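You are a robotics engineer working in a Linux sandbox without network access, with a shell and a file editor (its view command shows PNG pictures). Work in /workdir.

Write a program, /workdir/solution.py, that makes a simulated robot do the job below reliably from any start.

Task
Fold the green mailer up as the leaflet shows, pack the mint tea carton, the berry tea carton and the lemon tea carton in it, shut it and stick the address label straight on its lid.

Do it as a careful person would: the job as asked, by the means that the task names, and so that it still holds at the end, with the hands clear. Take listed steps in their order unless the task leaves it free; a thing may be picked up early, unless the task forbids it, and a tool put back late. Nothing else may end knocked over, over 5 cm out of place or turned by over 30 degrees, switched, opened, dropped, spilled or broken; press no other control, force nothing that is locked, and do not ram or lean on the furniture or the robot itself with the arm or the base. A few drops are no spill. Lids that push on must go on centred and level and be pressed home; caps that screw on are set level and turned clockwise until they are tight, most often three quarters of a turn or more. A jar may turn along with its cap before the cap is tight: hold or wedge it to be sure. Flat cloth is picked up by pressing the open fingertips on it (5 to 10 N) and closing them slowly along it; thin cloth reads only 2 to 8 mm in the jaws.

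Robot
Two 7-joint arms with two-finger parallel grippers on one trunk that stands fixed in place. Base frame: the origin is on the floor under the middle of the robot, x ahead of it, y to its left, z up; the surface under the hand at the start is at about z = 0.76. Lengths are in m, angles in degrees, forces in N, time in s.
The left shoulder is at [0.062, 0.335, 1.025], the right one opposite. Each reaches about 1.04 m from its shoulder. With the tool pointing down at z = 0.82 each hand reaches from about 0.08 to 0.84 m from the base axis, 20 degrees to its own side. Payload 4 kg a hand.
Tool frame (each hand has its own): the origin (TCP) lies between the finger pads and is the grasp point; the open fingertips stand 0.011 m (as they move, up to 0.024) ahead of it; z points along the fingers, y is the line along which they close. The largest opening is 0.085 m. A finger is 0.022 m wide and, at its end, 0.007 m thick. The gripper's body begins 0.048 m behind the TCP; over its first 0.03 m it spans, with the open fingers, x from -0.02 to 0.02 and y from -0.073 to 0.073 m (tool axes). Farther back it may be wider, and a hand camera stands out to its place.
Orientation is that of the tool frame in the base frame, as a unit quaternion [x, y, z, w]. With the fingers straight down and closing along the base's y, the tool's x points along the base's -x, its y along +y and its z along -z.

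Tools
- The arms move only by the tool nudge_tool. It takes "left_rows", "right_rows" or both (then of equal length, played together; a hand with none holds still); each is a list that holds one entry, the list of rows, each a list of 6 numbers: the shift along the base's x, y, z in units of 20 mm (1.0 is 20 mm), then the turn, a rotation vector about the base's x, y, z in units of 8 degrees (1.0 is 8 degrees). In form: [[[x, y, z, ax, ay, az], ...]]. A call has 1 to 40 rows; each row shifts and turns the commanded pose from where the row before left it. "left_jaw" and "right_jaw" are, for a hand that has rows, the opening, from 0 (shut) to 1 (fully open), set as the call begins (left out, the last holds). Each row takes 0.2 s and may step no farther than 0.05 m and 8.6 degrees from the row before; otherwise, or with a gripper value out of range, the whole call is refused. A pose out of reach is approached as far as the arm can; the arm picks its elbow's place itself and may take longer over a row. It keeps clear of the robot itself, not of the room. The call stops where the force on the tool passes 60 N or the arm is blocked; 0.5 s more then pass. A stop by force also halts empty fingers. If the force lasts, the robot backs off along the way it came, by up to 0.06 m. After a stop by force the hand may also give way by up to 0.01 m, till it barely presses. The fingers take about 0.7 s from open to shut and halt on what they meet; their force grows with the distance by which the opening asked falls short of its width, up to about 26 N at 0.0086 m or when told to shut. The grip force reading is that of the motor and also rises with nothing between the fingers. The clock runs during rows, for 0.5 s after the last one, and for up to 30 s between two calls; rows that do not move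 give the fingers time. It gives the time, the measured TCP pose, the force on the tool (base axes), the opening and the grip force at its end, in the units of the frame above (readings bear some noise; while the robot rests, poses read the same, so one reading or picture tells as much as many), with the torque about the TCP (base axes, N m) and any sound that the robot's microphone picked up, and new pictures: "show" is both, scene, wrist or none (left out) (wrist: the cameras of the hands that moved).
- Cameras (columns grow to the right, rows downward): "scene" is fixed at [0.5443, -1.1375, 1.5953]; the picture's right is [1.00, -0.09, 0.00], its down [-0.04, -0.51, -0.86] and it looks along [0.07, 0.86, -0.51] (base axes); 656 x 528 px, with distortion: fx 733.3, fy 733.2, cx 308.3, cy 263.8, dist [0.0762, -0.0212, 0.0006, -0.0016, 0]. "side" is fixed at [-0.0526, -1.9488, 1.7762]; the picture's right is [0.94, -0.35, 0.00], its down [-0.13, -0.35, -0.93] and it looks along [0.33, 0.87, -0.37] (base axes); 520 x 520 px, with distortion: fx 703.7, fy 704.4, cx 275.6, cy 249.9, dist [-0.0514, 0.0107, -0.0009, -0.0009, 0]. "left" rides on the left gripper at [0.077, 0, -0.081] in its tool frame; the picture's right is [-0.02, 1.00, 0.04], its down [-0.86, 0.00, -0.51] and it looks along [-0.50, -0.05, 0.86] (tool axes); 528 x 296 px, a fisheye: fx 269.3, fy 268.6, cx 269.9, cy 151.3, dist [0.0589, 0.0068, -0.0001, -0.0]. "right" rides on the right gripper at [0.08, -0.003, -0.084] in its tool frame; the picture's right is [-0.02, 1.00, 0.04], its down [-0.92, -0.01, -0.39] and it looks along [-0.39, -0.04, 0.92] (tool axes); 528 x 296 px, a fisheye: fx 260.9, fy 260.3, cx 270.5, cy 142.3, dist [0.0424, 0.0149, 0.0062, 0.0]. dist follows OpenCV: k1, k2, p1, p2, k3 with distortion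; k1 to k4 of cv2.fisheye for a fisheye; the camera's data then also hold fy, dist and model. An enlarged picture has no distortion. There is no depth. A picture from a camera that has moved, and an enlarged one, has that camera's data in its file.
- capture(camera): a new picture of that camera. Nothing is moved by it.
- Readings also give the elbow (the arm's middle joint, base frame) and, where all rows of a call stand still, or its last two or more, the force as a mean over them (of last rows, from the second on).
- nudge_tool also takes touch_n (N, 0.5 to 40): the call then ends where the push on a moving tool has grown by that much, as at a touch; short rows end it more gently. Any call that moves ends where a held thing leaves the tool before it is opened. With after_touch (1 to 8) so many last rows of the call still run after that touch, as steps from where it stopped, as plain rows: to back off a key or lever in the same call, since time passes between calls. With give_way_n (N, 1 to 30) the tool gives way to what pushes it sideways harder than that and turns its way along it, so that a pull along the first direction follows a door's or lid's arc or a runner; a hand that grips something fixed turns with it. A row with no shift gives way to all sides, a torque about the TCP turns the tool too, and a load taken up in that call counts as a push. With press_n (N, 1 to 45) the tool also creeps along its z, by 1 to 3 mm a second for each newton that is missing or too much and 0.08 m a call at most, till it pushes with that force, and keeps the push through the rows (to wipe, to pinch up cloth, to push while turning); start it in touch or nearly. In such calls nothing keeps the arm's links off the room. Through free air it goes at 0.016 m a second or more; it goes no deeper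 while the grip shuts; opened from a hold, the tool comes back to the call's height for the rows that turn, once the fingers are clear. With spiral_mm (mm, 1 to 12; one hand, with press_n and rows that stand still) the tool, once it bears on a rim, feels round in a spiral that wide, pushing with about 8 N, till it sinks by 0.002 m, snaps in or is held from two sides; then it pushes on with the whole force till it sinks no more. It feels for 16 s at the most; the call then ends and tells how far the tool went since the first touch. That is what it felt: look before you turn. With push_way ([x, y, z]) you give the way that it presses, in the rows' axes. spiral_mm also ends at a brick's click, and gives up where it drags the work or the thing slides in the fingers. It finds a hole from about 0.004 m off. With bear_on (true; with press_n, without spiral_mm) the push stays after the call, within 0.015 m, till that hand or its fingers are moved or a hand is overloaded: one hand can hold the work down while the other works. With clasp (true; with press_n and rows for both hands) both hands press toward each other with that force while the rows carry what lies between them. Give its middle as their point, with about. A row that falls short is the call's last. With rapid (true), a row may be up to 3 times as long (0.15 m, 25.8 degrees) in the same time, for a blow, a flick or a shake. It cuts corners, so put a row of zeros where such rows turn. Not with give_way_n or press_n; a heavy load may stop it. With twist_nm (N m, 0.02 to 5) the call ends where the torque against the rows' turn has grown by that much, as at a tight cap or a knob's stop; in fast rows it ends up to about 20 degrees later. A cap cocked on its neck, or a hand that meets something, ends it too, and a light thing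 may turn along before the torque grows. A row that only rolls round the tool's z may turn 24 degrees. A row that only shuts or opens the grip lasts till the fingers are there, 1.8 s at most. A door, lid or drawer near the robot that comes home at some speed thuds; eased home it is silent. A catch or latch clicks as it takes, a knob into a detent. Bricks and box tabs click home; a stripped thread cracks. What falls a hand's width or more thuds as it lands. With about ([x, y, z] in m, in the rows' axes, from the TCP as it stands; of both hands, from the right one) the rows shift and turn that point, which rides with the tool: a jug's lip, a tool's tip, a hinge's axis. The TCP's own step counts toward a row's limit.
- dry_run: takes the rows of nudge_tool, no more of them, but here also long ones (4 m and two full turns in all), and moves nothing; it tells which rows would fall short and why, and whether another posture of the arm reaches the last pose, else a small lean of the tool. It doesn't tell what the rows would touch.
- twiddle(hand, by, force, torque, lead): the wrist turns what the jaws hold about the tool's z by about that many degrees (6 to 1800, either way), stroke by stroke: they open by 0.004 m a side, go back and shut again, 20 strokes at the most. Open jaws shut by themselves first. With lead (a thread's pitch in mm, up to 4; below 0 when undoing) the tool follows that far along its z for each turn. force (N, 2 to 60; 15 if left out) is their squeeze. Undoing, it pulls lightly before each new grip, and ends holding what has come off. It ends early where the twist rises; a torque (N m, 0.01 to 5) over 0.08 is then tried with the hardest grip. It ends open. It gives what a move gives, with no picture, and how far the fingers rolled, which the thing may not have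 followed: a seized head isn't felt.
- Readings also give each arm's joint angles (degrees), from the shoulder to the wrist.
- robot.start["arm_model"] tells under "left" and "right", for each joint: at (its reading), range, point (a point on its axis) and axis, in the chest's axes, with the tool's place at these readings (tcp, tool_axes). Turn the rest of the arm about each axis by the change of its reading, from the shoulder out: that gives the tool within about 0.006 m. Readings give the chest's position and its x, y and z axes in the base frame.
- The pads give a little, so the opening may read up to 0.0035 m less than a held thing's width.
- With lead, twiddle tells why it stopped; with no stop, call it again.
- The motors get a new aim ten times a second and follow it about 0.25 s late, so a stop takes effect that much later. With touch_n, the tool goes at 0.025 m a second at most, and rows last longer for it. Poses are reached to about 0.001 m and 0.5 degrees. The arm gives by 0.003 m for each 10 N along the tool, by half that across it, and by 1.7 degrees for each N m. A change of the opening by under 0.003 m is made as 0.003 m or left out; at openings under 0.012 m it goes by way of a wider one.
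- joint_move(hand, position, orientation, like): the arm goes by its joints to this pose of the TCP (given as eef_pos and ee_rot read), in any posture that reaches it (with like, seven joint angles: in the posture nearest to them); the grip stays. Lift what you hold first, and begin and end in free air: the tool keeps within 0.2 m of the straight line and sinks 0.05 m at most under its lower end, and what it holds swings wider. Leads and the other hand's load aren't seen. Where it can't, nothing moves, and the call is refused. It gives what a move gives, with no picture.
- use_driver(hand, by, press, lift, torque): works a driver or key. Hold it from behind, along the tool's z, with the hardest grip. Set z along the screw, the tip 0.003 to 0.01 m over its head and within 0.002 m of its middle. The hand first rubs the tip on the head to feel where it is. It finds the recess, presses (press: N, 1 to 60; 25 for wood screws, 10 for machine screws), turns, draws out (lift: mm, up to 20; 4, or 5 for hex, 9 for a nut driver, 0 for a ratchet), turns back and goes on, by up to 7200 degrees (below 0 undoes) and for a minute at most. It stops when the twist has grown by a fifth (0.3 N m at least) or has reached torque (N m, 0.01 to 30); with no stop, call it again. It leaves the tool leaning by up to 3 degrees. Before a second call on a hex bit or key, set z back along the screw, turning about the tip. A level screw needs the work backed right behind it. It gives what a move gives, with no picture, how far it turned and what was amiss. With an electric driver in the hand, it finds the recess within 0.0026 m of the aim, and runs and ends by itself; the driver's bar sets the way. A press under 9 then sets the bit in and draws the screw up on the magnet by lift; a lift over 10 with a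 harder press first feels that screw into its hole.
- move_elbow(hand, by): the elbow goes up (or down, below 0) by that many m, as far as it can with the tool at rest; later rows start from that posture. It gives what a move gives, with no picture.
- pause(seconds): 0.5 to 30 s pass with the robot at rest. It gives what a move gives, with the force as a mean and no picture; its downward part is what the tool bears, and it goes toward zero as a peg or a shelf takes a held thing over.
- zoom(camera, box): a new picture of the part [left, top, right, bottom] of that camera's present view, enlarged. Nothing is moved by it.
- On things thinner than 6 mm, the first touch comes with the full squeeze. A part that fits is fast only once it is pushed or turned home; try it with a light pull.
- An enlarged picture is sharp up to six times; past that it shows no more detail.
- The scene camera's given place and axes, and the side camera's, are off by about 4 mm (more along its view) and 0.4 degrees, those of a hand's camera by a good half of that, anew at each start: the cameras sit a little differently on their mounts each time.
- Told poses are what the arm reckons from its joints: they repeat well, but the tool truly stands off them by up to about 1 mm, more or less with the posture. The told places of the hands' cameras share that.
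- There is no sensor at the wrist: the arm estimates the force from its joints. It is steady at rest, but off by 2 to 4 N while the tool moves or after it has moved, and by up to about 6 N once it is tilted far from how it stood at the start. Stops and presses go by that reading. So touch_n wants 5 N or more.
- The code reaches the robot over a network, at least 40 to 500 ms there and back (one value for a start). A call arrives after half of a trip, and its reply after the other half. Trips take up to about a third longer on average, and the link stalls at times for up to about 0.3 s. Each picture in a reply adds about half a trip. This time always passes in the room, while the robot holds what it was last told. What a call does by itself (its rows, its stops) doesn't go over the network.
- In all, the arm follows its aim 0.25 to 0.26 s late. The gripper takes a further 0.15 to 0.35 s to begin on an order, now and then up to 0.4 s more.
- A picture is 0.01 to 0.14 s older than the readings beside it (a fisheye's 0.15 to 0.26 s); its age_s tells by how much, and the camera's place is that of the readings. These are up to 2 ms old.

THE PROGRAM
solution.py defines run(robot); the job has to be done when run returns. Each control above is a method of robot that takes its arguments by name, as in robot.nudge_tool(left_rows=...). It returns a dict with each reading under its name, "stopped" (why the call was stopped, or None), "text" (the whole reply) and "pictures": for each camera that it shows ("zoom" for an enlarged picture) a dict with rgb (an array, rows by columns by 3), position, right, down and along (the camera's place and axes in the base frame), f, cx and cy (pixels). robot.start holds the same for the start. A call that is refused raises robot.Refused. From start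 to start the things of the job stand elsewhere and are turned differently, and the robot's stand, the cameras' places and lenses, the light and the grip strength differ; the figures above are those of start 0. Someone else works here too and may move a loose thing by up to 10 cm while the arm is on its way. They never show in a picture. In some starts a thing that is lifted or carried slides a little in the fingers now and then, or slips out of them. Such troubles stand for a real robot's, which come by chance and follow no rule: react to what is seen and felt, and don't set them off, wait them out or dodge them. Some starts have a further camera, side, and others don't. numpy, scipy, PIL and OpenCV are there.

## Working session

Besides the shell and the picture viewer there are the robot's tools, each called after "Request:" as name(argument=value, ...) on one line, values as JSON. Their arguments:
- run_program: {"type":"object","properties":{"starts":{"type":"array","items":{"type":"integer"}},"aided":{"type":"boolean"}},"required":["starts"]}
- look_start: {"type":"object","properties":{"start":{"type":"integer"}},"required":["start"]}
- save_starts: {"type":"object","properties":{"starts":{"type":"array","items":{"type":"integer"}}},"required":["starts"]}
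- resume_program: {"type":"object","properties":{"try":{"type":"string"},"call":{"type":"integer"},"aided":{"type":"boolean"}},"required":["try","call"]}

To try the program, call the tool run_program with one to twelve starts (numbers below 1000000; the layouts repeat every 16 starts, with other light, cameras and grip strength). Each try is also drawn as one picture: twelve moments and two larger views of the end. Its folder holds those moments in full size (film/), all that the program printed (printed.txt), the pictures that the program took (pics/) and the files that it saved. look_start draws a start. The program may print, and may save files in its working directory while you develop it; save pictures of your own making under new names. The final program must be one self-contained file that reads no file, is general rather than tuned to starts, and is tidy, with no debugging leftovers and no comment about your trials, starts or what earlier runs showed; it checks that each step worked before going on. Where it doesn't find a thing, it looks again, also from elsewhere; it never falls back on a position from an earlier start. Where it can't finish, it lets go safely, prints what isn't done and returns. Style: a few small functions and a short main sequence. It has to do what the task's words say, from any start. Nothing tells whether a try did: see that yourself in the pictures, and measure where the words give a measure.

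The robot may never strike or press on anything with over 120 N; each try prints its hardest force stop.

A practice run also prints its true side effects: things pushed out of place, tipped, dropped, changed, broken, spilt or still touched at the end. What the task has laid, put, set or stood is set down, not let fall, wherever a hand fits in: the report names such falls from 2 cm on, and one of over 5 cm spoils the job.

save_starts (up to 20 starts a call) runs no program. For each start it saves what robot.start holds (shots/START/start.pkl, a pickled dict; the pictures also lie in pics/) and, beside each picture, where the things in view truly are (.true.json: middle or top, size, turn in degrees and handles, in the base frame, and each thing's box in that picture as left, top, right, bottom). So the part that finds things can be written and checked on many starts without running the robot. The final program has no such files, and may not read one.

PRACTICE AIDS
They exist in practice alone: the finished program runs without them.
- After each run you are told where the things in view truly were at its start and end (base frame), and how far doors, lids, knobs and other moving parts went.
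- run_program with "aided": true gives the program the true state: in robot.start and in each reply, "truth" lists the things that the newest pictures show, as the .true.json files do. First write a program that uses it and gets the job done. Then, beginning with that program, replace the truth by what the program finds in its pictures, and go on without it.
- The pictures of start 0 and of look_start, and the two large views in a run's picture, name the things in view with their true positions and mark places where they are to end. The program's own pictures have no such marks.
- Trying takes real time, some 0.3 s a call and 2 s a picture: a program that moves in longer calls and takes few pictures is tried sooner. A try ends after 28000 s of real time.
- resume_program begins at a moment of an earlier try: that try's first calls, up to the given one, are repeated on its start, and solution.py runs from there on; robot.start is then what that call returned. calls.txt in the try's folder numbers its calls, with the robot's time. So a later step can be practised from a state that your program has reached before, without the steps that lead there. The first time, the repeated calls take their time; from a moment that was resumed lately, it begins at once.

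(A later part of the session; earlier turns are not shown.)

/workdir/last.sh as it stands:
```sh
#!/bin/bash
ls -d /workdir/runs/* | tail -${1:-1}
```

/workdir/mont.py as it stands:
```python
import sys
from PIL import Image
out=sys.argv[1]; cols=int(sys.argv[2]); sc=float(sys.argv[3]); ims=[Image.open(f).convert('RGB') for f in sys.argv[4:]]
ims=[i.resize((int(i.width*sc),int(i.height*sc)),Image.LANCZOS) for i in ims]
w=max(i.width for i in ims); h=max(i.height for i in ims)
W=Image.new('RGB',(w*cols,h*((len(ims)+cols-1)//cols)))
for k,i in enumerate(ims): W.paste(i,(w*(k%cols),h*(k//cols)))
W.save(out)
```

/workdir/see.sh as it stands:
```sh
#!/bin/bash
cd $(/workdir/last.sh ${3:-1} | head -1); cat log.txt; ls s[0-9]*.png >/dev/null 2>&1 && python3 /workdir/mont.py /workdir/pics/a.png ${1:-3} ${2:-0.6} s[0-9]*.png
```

```bash
cd /workdir && ./see.sh 1 1 | cut -c1-170 | (head -30; echo ...; tail -12)
```

```text
#8 [0] see mailer q=1.00 [508.5 -14.6 764.9 -87.4] err [-0.4  0.5 -2.1 -0.4] tilt 0 
   goal [485.  -22.6 764.9 -90. ]
#10 22s touch r F(-0,2,2) e(0,0,0) w85.3 box(-1,1,4,0,t0)  
#11 24s slid r F(-2,4,9) e(0,0,0) w86.0 box(0,4,4,1,t0)  
#14 32s felt r F(-0,1,1) e(0,0,0) w0.0 box(0,4,2,1,t0)  
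#18 [1] see mailer q=0.97 [488.9 -23.  767.1 -89.2] err [-0.  -0.1  0.1 -0.2] tilt 0  | 
#23 60s felt r F(-0,1,1) e(0,0,0) w0.0 box(0,0,2,0,t0)  
#25 65s touch [  25.  -115.6    0.7] r F(-1,-0,-1) e(0,0,0) w0.0 box(0,0,2,0,t0)  
#27 76s lifted r F(-0,1,0) e(-0,1,-0) w0.0 box(0,0,2,0,t0)  
#28 77s let go r F(-1,1,1) e(-0,1,-1) w0.0 box(0,0,2,0,t0)  
#29 86s 120 r F(-0,1,-1) e(0,-0,0) w0.0 box(0,0,2,0,t0)  
#30 90s over r F(-1,1,0) e(-0,-0,0) w0.0 box(0,0,2,0,t0)  
#31 98s held r F(-1,2,1) e(-0,0,0) w0.0 box(0,0,2,0,t0)  
#32 101s free r F(-0,1,-0) e(0,-0,0) w0.0 box(0,0,2,0,t0)  
#37 [2] see mailer q=0.78 [485.5 -20.5 767.2 -89.1] err [ 0.5 -0.5  0.2 -0.1] tilt 0 front=54 | 
<run_path>.Unfinished: the front wall does not stand up ['run1149', 'main1175', 'fold_front_wall677']
      all: 
...
```

```bash
cd /workdir && cat mk.sh see.sh && wc -l src/*.py dev/*.py
```

```text
#!/bin/bash
cd /workdir; cat src/*.py dev/dbg.py dev/$1.py > solution.py; python3 -m py_compile solution.py
#!/bin/bash
cd $(/workdir/last.sh ${3:-1} | head -1); cat log.txt; ls s[0-9]*.png >/dev/null 2>&1 && python3 /workdir/mont.py /workdir/pics/a.png ${1:-3} ${2:-0.6} s[0-9]*.png
   69 src/10_geom.py
  129 src/20_arms.py
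   44 src/30_model.py
  261 src/40_vision.py
  131 src/45_common.py
  304 src/50_fold.py
  125 src/60_pack.py
   67 dev/base.py
   34 dev/cam.py
   50 dev/clear.py
  109 dev/dbg.py
   25 dev/e1.py
   33 dev/e2.py
   35 dev/e3.py
   18 dev/e4.py
   34 dev/fake.py
   36 dev/label_exp.py
   23 dev/lay.py
   18 dev/off.py
   11 dev/x1.py
   36 dev/x2.py
   12 dev/x3.py
 1604 total
```

```bash
cd /workdir && cat src/10_geom.py src/20_arms.py src/30_model.py
```

```text
import re

import cv2
import numpy as np
from scipy.spatial.transform import Rotation

LEFT, RIGHT = -1, 1
NAME = {LEFT: "left", RIGHT: "right"}
X, Y, Z = np.eye(3)
TIP = 24.0


def sin(degrees):
    return np.sin(np.radians(degrees))


def cos(degrees):
    return np.cos(np.radians(degrees))


def bearing(vector):
    return np.degrees(np.arctan2(vector[1], vector[0]))


def wrap(degrees, near=0, period=360):
    return (degrees - near + period / 2) % period - period / 2 + near


def unit(vector):
    return np.asarray(vector, float) / np.linalg.norm(vector)


def shift(*offset):
    pose = np.eye(4)
    pose[:3, 3] = np.ravel(offset)
    return pose


def turn(axis, degrees, about=(0, 0, 0)):
    pose = np.eye(4)
    pose[:3, :3] = Rotation.from_rotvec(unit(axis) * np.radians(degrees)).as_matrix()
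    return shift(about) @ pose @ shift(np.negative(about))


def apply(pose, points):
    return np.asarray(points, float) @ pose[:3, :3].T + pose[:3, 3]


def tool(place, along=-Z, camera=-Y, point=(0, 0, TIP)):
    """The tool pose with its fingers `along`, its camera toward `camera` and its `point` at `place`."""
    z = unit(along)
    x = unit(camera - z * np.dot(camera, z))
    pose = np.eye(4)
    pose[:3, :3] = np.column_stack([x, np.cross(z, x), z])
    return shift(place) @ pose @ shift(np.negative(point))


def fingertip(opening):
    """How far the fingertips stand ahead of the TCP."""
    return np.interp(opening, [0, 30, 51, 70, 85], [24, 23.5, 21, 16, 11])


def leaning(toward, degrees):
    """The direction of the fingers of a hand that leans `toward` a level direction."""
    return -unit(toward) * sin(degrees) - Z * cos(degrees)


def steps(first, last, size):
    return np.linspace(first, last, int(np.ceil(abs(last - first) / size)) + 1)


class Unfinished(Exception):
    """A step did not work."""


class Slipped(Unfinished):
    """A held thing has left the fingers."""


DOWN = Rotation.from_matrix(tool((0, 0, 0), camera=X)[:3, :3])


def lean_and_heading(pose, near):
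    """Splits a tool's turn into its lean and the heading of its camera, taken within half a turn of `near`."""
    axis = np.cross(-Z, pose[:3, 2])
    lean = axis / (np.linalg.norm(axis) + 1e-9) * np.arccos(np.clip(-pose[2, 2], -1, 1))
    heading = bearing(Rotation.from_rotvec(-lean).apply(pose[:3, 0]))
    return np.r_[lean, np.radians(wrap(heading, near))]


def row(first, last):
    spin = Rotation.from_matrix(last[:3, :3] @ first[:3, :3].T).as_rotvec(degrees=True)
    return np.r_[(last[:3, 3] - first[:3, 3]) / 20, spin / 8]


def advance(pose, step):
    moved = shift(step[:3] * 20) @ pose
    moved[:3, :3] = Rotation.from_rotvec(step[3:] * 8, degrees=True).as_matrix() @ pose[:3, :3]
    return moved


def shoulder(hand):
    return np.array([62, -335 * hand, 1025])


def within_reach(hand, pose):
    """Leans a pose toward the shoulder as far as the arm's length demands."""
    inward = shoulder(hand) - pose[:3, 3]
    poses = [turn(np.cross(Z, inward), angle, pose[:3, 3]) @ pose for angle in range(30)]
    return next((pose for pose in poses if np.linalg.norm(apply(pose, (0, 0, -309)) - shoulder(hand)) < 715), pose)


class Arms:
    """Both arms, moved along lists of tool poses, and their cameras."""

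    def __init__(self, robot):
        self.robot, self.reading = robot, robot.start
        self.aim = {hand: self.pose(hand) for hand in NAME}
        self.holding = {hand: False for hand in NAME}
        self.cameras = {hand: Camera() for hand in NAME}

    def pose(self, hand):
        pose = shift(np.multiply(self.reading[NAME[hand] + "_eef_pos"], 1000))
        pose[:3, :3] = Rotation.from_quat(self.reading[NAME[hand] + "_ee_rot"]).as_matrix()
        return pose

    def force(self, hand):
        return np.array(self.reading[NAME[hand] + "_contact_force"])

    def opening(self, hand):
        return self.reading[NAME[hand] + "_gripper_width"] * 1000

    def track(self, paths, stride):
        """Splits the paths into steps that are short enough for one row each."""
        track = [self.aim]
        for goals in zip(*paths.values()):
            start = track[-1]
            legs = {hand: row(start[hand], goal) for hand, goal in zip(paths, goals)}
            count = int(max(max(np.linalg.norm(leg[:3]) * 20 / stride, np.linalg.norm(leg[3:])) for leg in legs.values()) - 1e-6) + 1
            track += [{hand: advance(start[hand], leg * (n + 1) / count) for hand, leg in legs.items()} for n in range(count)]
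        return track[1:]

    def move_both(self, paths, stride=30, jaw=None, loaded=False, **options):
        """Follows the paths together and tells whether a touch ended the motion.

        The rows start from the measured pose, or from the last aim where the hand is `loaded` on purpose."""
        if not loaded:
            self.aim.update({hand: self.pose(hand) for hand in paths})
        if jaw is not None:
            options.update({NAME[hand] + "_jaw": float(min(jaw / 85, 1)) for hand in paths})
            self.holding.update(dict.fromkeys(paths, False))
        track = self.track(paths, stride)
        while track:
            legs = list(zip([self.aim] + track, track[:40]))
            rows = {NAME[hand] + "_rows": [[row(a[hand], b[hand]).tolist() for a, b in legs]] for hand in paths}
            self.reading = self.robot.nudge_tool(**rows, **options)
            stop = self.reading["stopped"]
            self.aim.update({hand: self.pose(hand) for hand in paths} if stop or "press_n" in options else legs[-1][1])
            if "out of reach" in self.reading["text"]:
                raise Unfinished("a hand could not reach its place")
            if stop and "left the tool" in stop:
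                if any(self.holding[hand] for hand in paths):
                    raise Slipped("it slipped out of the fingers")
            elif stop and "touch_n" in options:
                return True
            elif stop:
                raise Unfinished("something is in a hand's way")
            track = track[int(re.search(r"in row (\d+)", self.reading["text"])[1]) if stop else 40:]
        return False

    def move(self, hand, path, **options):
        return self.move_both({hand: path}, **options)

    def route(self, hand, goal, height, count=9):
        """The way to a pose: up to `height`, across while the wrist turns within its range, and down."""
        start = self.pose(hand)
        wound = bearing(start[:3, 3] - shoulder(hand)) + hand * self.reading[NAME[hand] + "_joint angles"][6]
        ends = [np.r_[lean_and_heading(pose, near), pose[:2, 3], max(pose[2, 3], height)] for pose, near in ((start, wound), (goal, 35 * hand))]
        path = []
        for state in np.linspace(*ends, count):
            path.append(shift(state[4:]))
            path[-1][:3, :3] = (Rotation.from_rotvec(state[:3]) * Rotation.from_rotvec(state[3] * Z) * DOWN).as_matrix()
        return path + [goal]

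    def travel(self, goals, height, **options):
        self.move_both({hand: self.route(hand, goal, height) for hand, goal in goals.items()}, **options)

    def grip(self, hand, opening):
        self.move(hand, [self.aim[hand]], jaw=opening, loaded=True)
        self.holding[hand] = self.opening(hand) > opening + 0.2 and self.reading[NAME[hand] + "_grasp_force"] > 3
        return self.opening(hand)

    def wait(self, seconds):
        self.reading = self.robot.pause(seconds=seconds)

    def look(self, *hands):
        self.wait(0.5)
        return [View(self.robot.capture(camera=NAME[hand])["pictures"][NAME[hand]], self.cameras[hand]) for hand in hands]


FRONT, BACK, LID, TUCK = (np.array([0, v, 1.5]) for v in (-54, 54, 122, 226.7))
HUB = np.array([0, 40, 0])
LABEL_PLACE = shift(20, 2, 70)
CARTON, LABEL, FEEDER = (71, 40, 0), (50, 70, 0), (120, 105, 60)


def mirrored(half):
    return half + [(-u, v) for u, v in half[::-1]]


def blank():
    """The mailer's panels as they lie flat: name -> (parent, point on the crease, its axis, outline)."""
    panels = {
        "base": (None, None, None, mirrored([(88.2, -54), (88.2, 54)])),
        "front": ("base", FRONT, -X, mirrored([(0, -111.5), (7, -114.5), (10, -121.5), (86.3, -121.5), (86.3, -54)])),
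        "back": ("base", BACK, X, mirrored([(86.3, 54), (86.3, 122)])),
        "lid": ("back", LID, X, mirrored([(78, 122), (78, 226.7)])),
        "tuck": ("lid", TUCK, X, mirrored([(72.7, 226.7), (72.7, 268), (69.8, 279), (61.7, 287), (50.7, 290)])),
    }
    sides = {
        "front ear": ("front", 84.8, [(84.8, -57), (135, -57), (135, -104.5), (110, -118), (84.8, -120)]),
        "back ear": ("back", 84.8, [(84.8, 57), (135, 57), (135, 104.5), (110, 118), (84.8, 120)]),
        "outer": ("base", 88.2, [(88.2, -55.5), (156.3, -55.5), (156.3, 55.5), (88.2, 55.5)]),
        "top": ("outer", 156.3, [(156.3, -52), (163, -52), (163, 52), (156.3, 52)]),
        "inner": ("top", 163, [(163, -51.5), (229, -48.3), (229, 48.3), (163, 51.5)]),
        "wing": ("lid", 76.6, [(76.6, 125), (95, 130), (108, 137), (120, 148), (136, 169), (136, 199.5), (76.6, 221)]),
    }
    for side in NAME:
        for name, (parent, crease, outline) in sides.items():
            parent = parent if parent in panels else (parent, side)
            panels[name, side] = (parent, (side * crease, 0, 1.5), -side * Y, [(side * u, v) for u, v in outline])
    return panels


PANELS = blank()


def panel_poses(angles):
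    poses = {}
    for name, (parent, crease, axis, _) in PANELS.items():
        poses[name] = poses[parent] @ turn(axis, angles.get(name, 0), crease) if parent else np.eye(4)
    return poses
```

```bash
cd /workdir && cat src/40_vision.py
```

```text
def channels(rgb):
    return np.moveaxis(rgb, -1, 0)


def green(rgb):
    r, g, b = channels(rgb)
    return (g > 1.12 * r + 2) & (g > 1.02 * b)


def dark(rgb):
    light = rgb.max(axis=2)
    return light < 0.42 * np.percentile(light, 75)


def black(rgb):
    light = rgb.max(axis=2)
    return (light < 0.55 * np.percentile(light, 75)) & (rgb.min(axis=2) > 0.68 * light)


def white(rgb):
    least = cv2.morphologyEx(rgb.min(axis=2), cv2.MORPH_CLOSE, np.ones((7, 7)))
    return least > 0.58 * np.percentile(least, 97)


def framed(hue, leeway):
    """The test for a pale panel in a frame of that hue, as on the top of a tea carton."""
    def panels(rgb):
        hues, saturations, _ = channels(cv2.cvtColor(rgb, cv2.COLOR_RGB2HSV))
        frame = (np.abs((hues - hue + 180) % 360 - 180) < leeway) & (saturations > (0.42 if hue < 90 else 0.12))
        least, found = rgb.min(axis=2), []
        for level in np.percentile(least, 99) * np.array([0.45, 0.55, 0.65, 0.75]):
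            for blob in cv2.findContours(np.uint8(least > level), cv2.RETR_LIST, cv2.CHAIN_APPROX_SIMPLE)[0]:
                if 150 < -cv2.contourArea(blob, True) < 20000:
                    hull = cv2.convexHull(blob)
                    inner = paint([hull], frame.shape)
                    if frame[cv2.dilate(inner, np.ones((7, 7))) > inner].mean() > 0.4:
                        found.append(hull)
        return paint(found, frame.shape) > 0
    return panels


CARTONS = {"mint": framed(165, 50), "berry": framed(325, 42), "lemon": framed(48, 18)}


class Camera:
    """What is learnt about a hand's camera: the error of its given place (mm) and turn (degrees), and its colour cast."""

    def __init__(self):
        self.error, self.gains = np.zeros(6), np.ones(3, np.float32)


class View:
    """One picture of a hand's camera."""

    def __init__(self, picture, camera):
        self.picture, self.camera = picture, camera
        self.raw = cv2.GaussianBlur(picture["rgb"].astype(np.float32), (0, 0), 0.7)
        self.given = shift(np.multiply(picture["position"], 1000))
        self.given[:3, :3] = np.column_stack([picture[axis] for axis in ("right", "down", "along")])

    @property
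    def rgb(self):
        return self.raw * self.camera.gains

    @property
    def pose(self):
        error = shift(self.camera.error[:3])
        error[:3, :3] = Rotation.from_rotvec(self.camera.error[3:], degrees=True).as_matrix()
        return self.given @ error

    def pixels(self, points):
        x, y, z = np.moveaxis(apply(np.linalg.inv(self.pose), points), -1, 0)
        radius = np.hypot(x, y) + 1e-9
        angle = np.minimum(np.arctan2(radius, z), 1.6)
        scale = angle * np.polyval([*self.picture["dist"][::-1], 1], angle ** 2) / radius
        return np.stack([self.picture["f"] * scale * x + self.picture["cx"], self.picture["fy"] * scale * y + self.picture["cy"]], -1)

    def cast(self, points, height):
        """Where the lines of sight through the points meet a level plane."""
        eye = self.pose[:3, 3]
        return eye + (points - eye) * (eye[2] - height) / np.maximum(eye[2] - points[:, 2:], 30)


def sample(image, pixels, outside=np.nan):
    return cv2.remap(image.astype(np.float32), pixels.astype(np.float32), None, cv2.INTER_LINEAR, borderValue=(outside,) * 3)


def level_grid(middle, reach, cell):
    """Points on a level plane; columns run along x and rows along y."""
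    line = np.arange(-reach, reach + 1, cell)
    x, y = np.meshgrid(line, line)
    return np.dstack([x, y, 0 * x]) + middle


def paint(outlines, shape):
    image = np.zeros(shape[:2], np.uint8)
    for outline in outlines:
        cv2.fillPoly(image, [np.round(outline * 16).astype(np.int32)], 1, shift=4)
    return image.astype(np.float32)


def beads(corners, spacing=6):
    """Points along a closed outline."""
    corners = np.asarray(corners, float)
    edges = zip(corners, np.roll(corners, -1, axis=0))
    return np.vstack([np.linspace(a, b, int(np.linalg.norm(b - a) / spacing) + 1, endpoint=False) for a, b in edges])


OUTLINES = {name: beads([(u, v, 1.5) for u, v in panel[3]]) for name, panel in PANELS.items()}


def mailer_faces(pose, angles=None):
    return [apply(pose @ panel, OUTLINES[name]) for name, panel in panel_poses(angles or {}).items()]


def search(views, colour, faces, guess, turns, reach, cell=4):
    """The best rough match of a shape, shifted by up to `reach` and turned by any of `turns` from a guess."""
    middle, best = guess[:3, 3], (-np.inf, guess)
    shadows = {(view, angle): [view.cast(face, middle[2])[:, :2] - middle[:2] for face in faces(guess @ turn(Z, angle))]
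               for view in views for angle in turns}
    half = int(min(max(np.abs(face).max() for shadow in shadows.values() for face in shadow), 320) / cell) + 5
    grid = level_grid(middle, half * cell + reach, cell)
    seen = {view: sample(colour(view.rgb) - 0.35, view.pixels(grid), 0) for view in views}
    for angle in turns:
        shapes = {view: paint([face / cell + half for face in shadows[view, angle]], (2 * half + 1,) * 2) for view in views}
        shapes = {view: 2 * shape - cv2.dilate(shape, np.ones((9, 9))) for view, shape in shapes.items()}
        _, score, _, (column, row) = cv2.minMaxLoc(sum(cv2.matchTemplate(seen[view], shapes[view], cv2.TM_CCORR) for view in views))
        if score > best[0]:
            best = score, shift(column * cell - reach, row * cell - reach, 0) @ guess @ turn(Z, angle)
    return best[1]


def sharpen(view, places, normals):
    """Moves points near an edge to where the colour is halfway between those on its two sides."""
    for _ in range(2 if len(places) else 0):
        colours = sample(view.rgb, places[:, None] + normals[:, None] * np.linspace(-2.5, 2.5, 11)[:, None])
        colours = colours - colours[:, -1:]
        share = (colours * colours[:, :1]).sum(axis=2) / ((colours[:, :1] ** 2).sum(axis=2) + 1e-9)
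        places = places + normals * np.nan_to_num(np.clip(share, 0, 1).mean(axis=1) - 0.5)[:, None] * 5.5
    return places


def match_edges(view, colour, faces, reach):
    """Pairs points on a shape's silhouette with the nearest edges of a colour.

    Returns the points' indices, their normals, the edges' offsets along these and how many points were in plain sight."""
    mask, outlines = colour(view.rgb), [view.pixels(face) for face in faces]
    normals = []
    for outline in outlines:
        along = (np.roll(outline, -1, 0) - np.roll(outline, 1, 0)) * np.sign(cv2.contourArea(outline.astype(np.float32), True))
        normals.append(along[:, ::-1] * [1, -1] / (np.linalg.norm(along, axis=1, keepdims=True) + 1e-9))
    points, normals = np.vstack(outlines), np.vstack(normals)
    across = lambda image, offsets: sample(image, points[:, None] + normals[:, None] * np.reshape(offsets, (-1, 1)))
    ground = ~mask if colour is white else ~mask & ~dark(view.rgb)
    rim = (across(paint(outlines, mask.shape), [2, 4]).sum(axis=1) < 0.3) & (across(mask | ground, [3])[:, 0] > 0.5)
    offsets = np.arange(-reach - 1, reach + 2)
    inside = across(mask, offsets) > 0.5
    beyond = ~inside & (across(ground, offsets + 1) > 0.5)
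    edges = inside[:, :-3] & inside[:, 1:-2] & beyond[:, 2:-1] & beyond[:, 3:]
    index = np.flatnonzero(rim & edges.any(axis=1))
    step = 1 + np.argmin(np.where(edges[index], np.abs(offsets[1:-2] + 0.5), np.inf), axis=1)
    places = points[index] + normals[index] * (offsets[step, None] + 0.5)
    return index, normals[index], (sharpen(view, places, normals[index]) * normals[index]).sum(axis=1), rim.sum()


def refine(views, colour, faces, start, spread, reaches=(14, 8, 4, 3)):
    """Fits the values that `faces` takes to the edges seen; returns them and the share of the silhouette that agrees."""
    values = start = np.array(start, float)

    def gaps(values):
        points = np.vstack(faces(values))
        places = [view.pixels(points[match[0]]) for view, match in zip(views, matches)]
        return np.concatenate([(place * match[1]).sum(axis=1) - match[2] for place, match in zip(places, matches)])

    for reach in reaches:
        matches = [match_edges(view, colour, faces(values), reach) for view in views]
        now = gaps(values)
        slopes = np.column_stack([(gaps(values + nudge) - now) / 0.01 for nudge in np.diag(spread) * 0.01])
        change = np.zeros(len(values))
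        for _ in range(8):
            weighted = slopes.T / (1 + ((now + slopes @ change) * 4 / reach) ** 2)
            change = -np.linalg.solve(weighted @ slopes + 2 * np.eye(len(values)), weighted @ now + 2 * (values - start) / spread)
        values = values + change * spread
    return values, np.sum(np.abs(gaps(values)) < 1.5) / max(sum(match[3] for match in matches), 20)


def placed(x, y, z, yaw):
    return shift(x, y, z) @ turn(Z, yaw)


def place_of(pose):
    return np.r_[pose[:3, 3], bearing(pose[:, 0])]


def find_blank(views, cameras):
    """Finds the flat mailer, which also shows how the cameras sit on the hands and how they render colours."""
    def faces(values):
        cameras[LEFT].error, cameras[RIGHT].error = values[4:10], values[10:]
        return mailer_faces(placed(*values[:4]))

    rough = search(views, green, mailer_faces, shift(540, 0, 760), range(0, 360, 6), 300, 6)
    spread = [20, 20, 15, 10] + [2, 2, 3, 0.25, 0.25, 0.25] * 2
    values, agreement = refine(views, green, faces, np.r_[place_of(rough), np.zeros(12)], spread, (14, 8, 5, 3, 3))
    if agreement < 0.7:
        return None
    for camera in cameras.values():
        shade = np.median(np.vstack([view.raw[green(view.raw)] for view in views if view.camera is camera]), axis=0)
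        camera.gains = np.float32([0.68, 1, 0.79] * (shade[1] / shade))
    return placed(*values[:4])


def block_faces(pose, length, width, height):
    """The top and the sides of a block whose top's middle is at the pose."""
    top = np.array([(-1, -1, 0), (1, -1, 0), (1, 1, 0), (-1, 1, 0)]) * (length / 2, width / 2, 0)
    sides = [(a, b, b - height * Z, a - height * Z) for a, b in zip(top, np.roll(top, 1, axis=0)) if height]
    share = np.linspace(0, 1, 12, endpoint=False)[:, None]
    return [apply(pose, np.vstack([a + (b - a) * share for a, b in zip(face, np.roll(face, -1, axis=0))])) for face in [top] + sides]


def find_block(views, colour, size, guess, reach, slack):
    """Finds a level block; `slack` tells how unsure its top's height and its size are. Returns its pose, size and agreement."""
    rough = search(views, colour, lambda pose: block_faces(pose, *size), guess, range(-90, 90, 10), reach, 3)
    faces = lambda values: block_faces(placed(*values[:4]), *values[4:], size[2])
    values, agreement = refine(views, colour, faces, [*place_of(rough), *size[:2]], [10, 10, slack[0], 10, slack[1], slack[1]], (10, 6, 3, 3))
    return placed(*values[:4]), values[4:], agreement


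def clearance_map(views, pose):
    """A function that tells how far the flat mailer would lie from the dark things beside it."""
    cell, blank = 4, mailer_faces(pose)
    grid = level_grid(pose[:3, 3], 520, cell)
    cells = lambda points: (points - grid[0, 0])[:, :2] / cell
    free = cv2.dilate(paint(map(cells, blank), grid.shape), np.ones((5, 5))) > 0
    free |= grid[..., 0] < np.vstack(blank)[:, 0].min() + 40
    for view in views:
        light = sample(view.rgb[..., 1], view.pixels(grid))
        free |= light > 0.7 * np.nanpercentile(light, 75)
    free = cv2.morphologyEx(free.astype(np.uint8), cv2.MORPH_CLOSE, np.ones((3, 3)))
    distance = cell * (cv2.distanceTransform(free, cv2.DIST_L2, 5) - cv2.distanceTransform(1 - free, cv2.DIST_L2, 5))
    outline = np.vstack(list(OUTLINES.values()))
    return lambda pose: sample(distance, cells(apply(pose, outline))[None], 0).min()


def plan_slide(start, clearance):
    """Poses that take the blank to where it lies square to the robot, as far from the tall things on the left as it can."""
    squeeze = lambda pose: 10 * max(0, 18 - clearance(pose))
    nearest = max(485, np.vstack(mailer_faces(start))[:, 0].min() + 75)
    goals = [placed(x, y, start[2, 3], -90) for x in nearest + np.array([0, 12, 24]) for y in start[1, 3] + np.arange(-120, 121, 4)]
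    goal = min(goals, key=lambda pose: squeeze(pose) + squeeze(work_place(pose)) + pose[0, 3] + 0.2 * abs(pose[1, 3] + 110))
    first, last = (place_of(pose @ shift(HUB)) for pose in (start, goal))
    first[3] = wrap(first[3], -90)
    path = [placed(*state) @ shift(-HUB) for state in np.linspace(first, last, int(abs(first[3] + 90) / 15) + 2)[1:-1]]
    detour = lambda pose: min(range(-60, 61, 6), key=lambda y: squeeze(shift(0, y, 0) @ pose) + abs(y))
    return [shift(0, detour(pose), 0) @ pose for pose in path] + [goal]


def work_place(pose):
    """Where the mailer is worked on once its lid is off the table."""
    return placed(max(pose[0, 3], 520), *pose[1:3, 3], -90)
```

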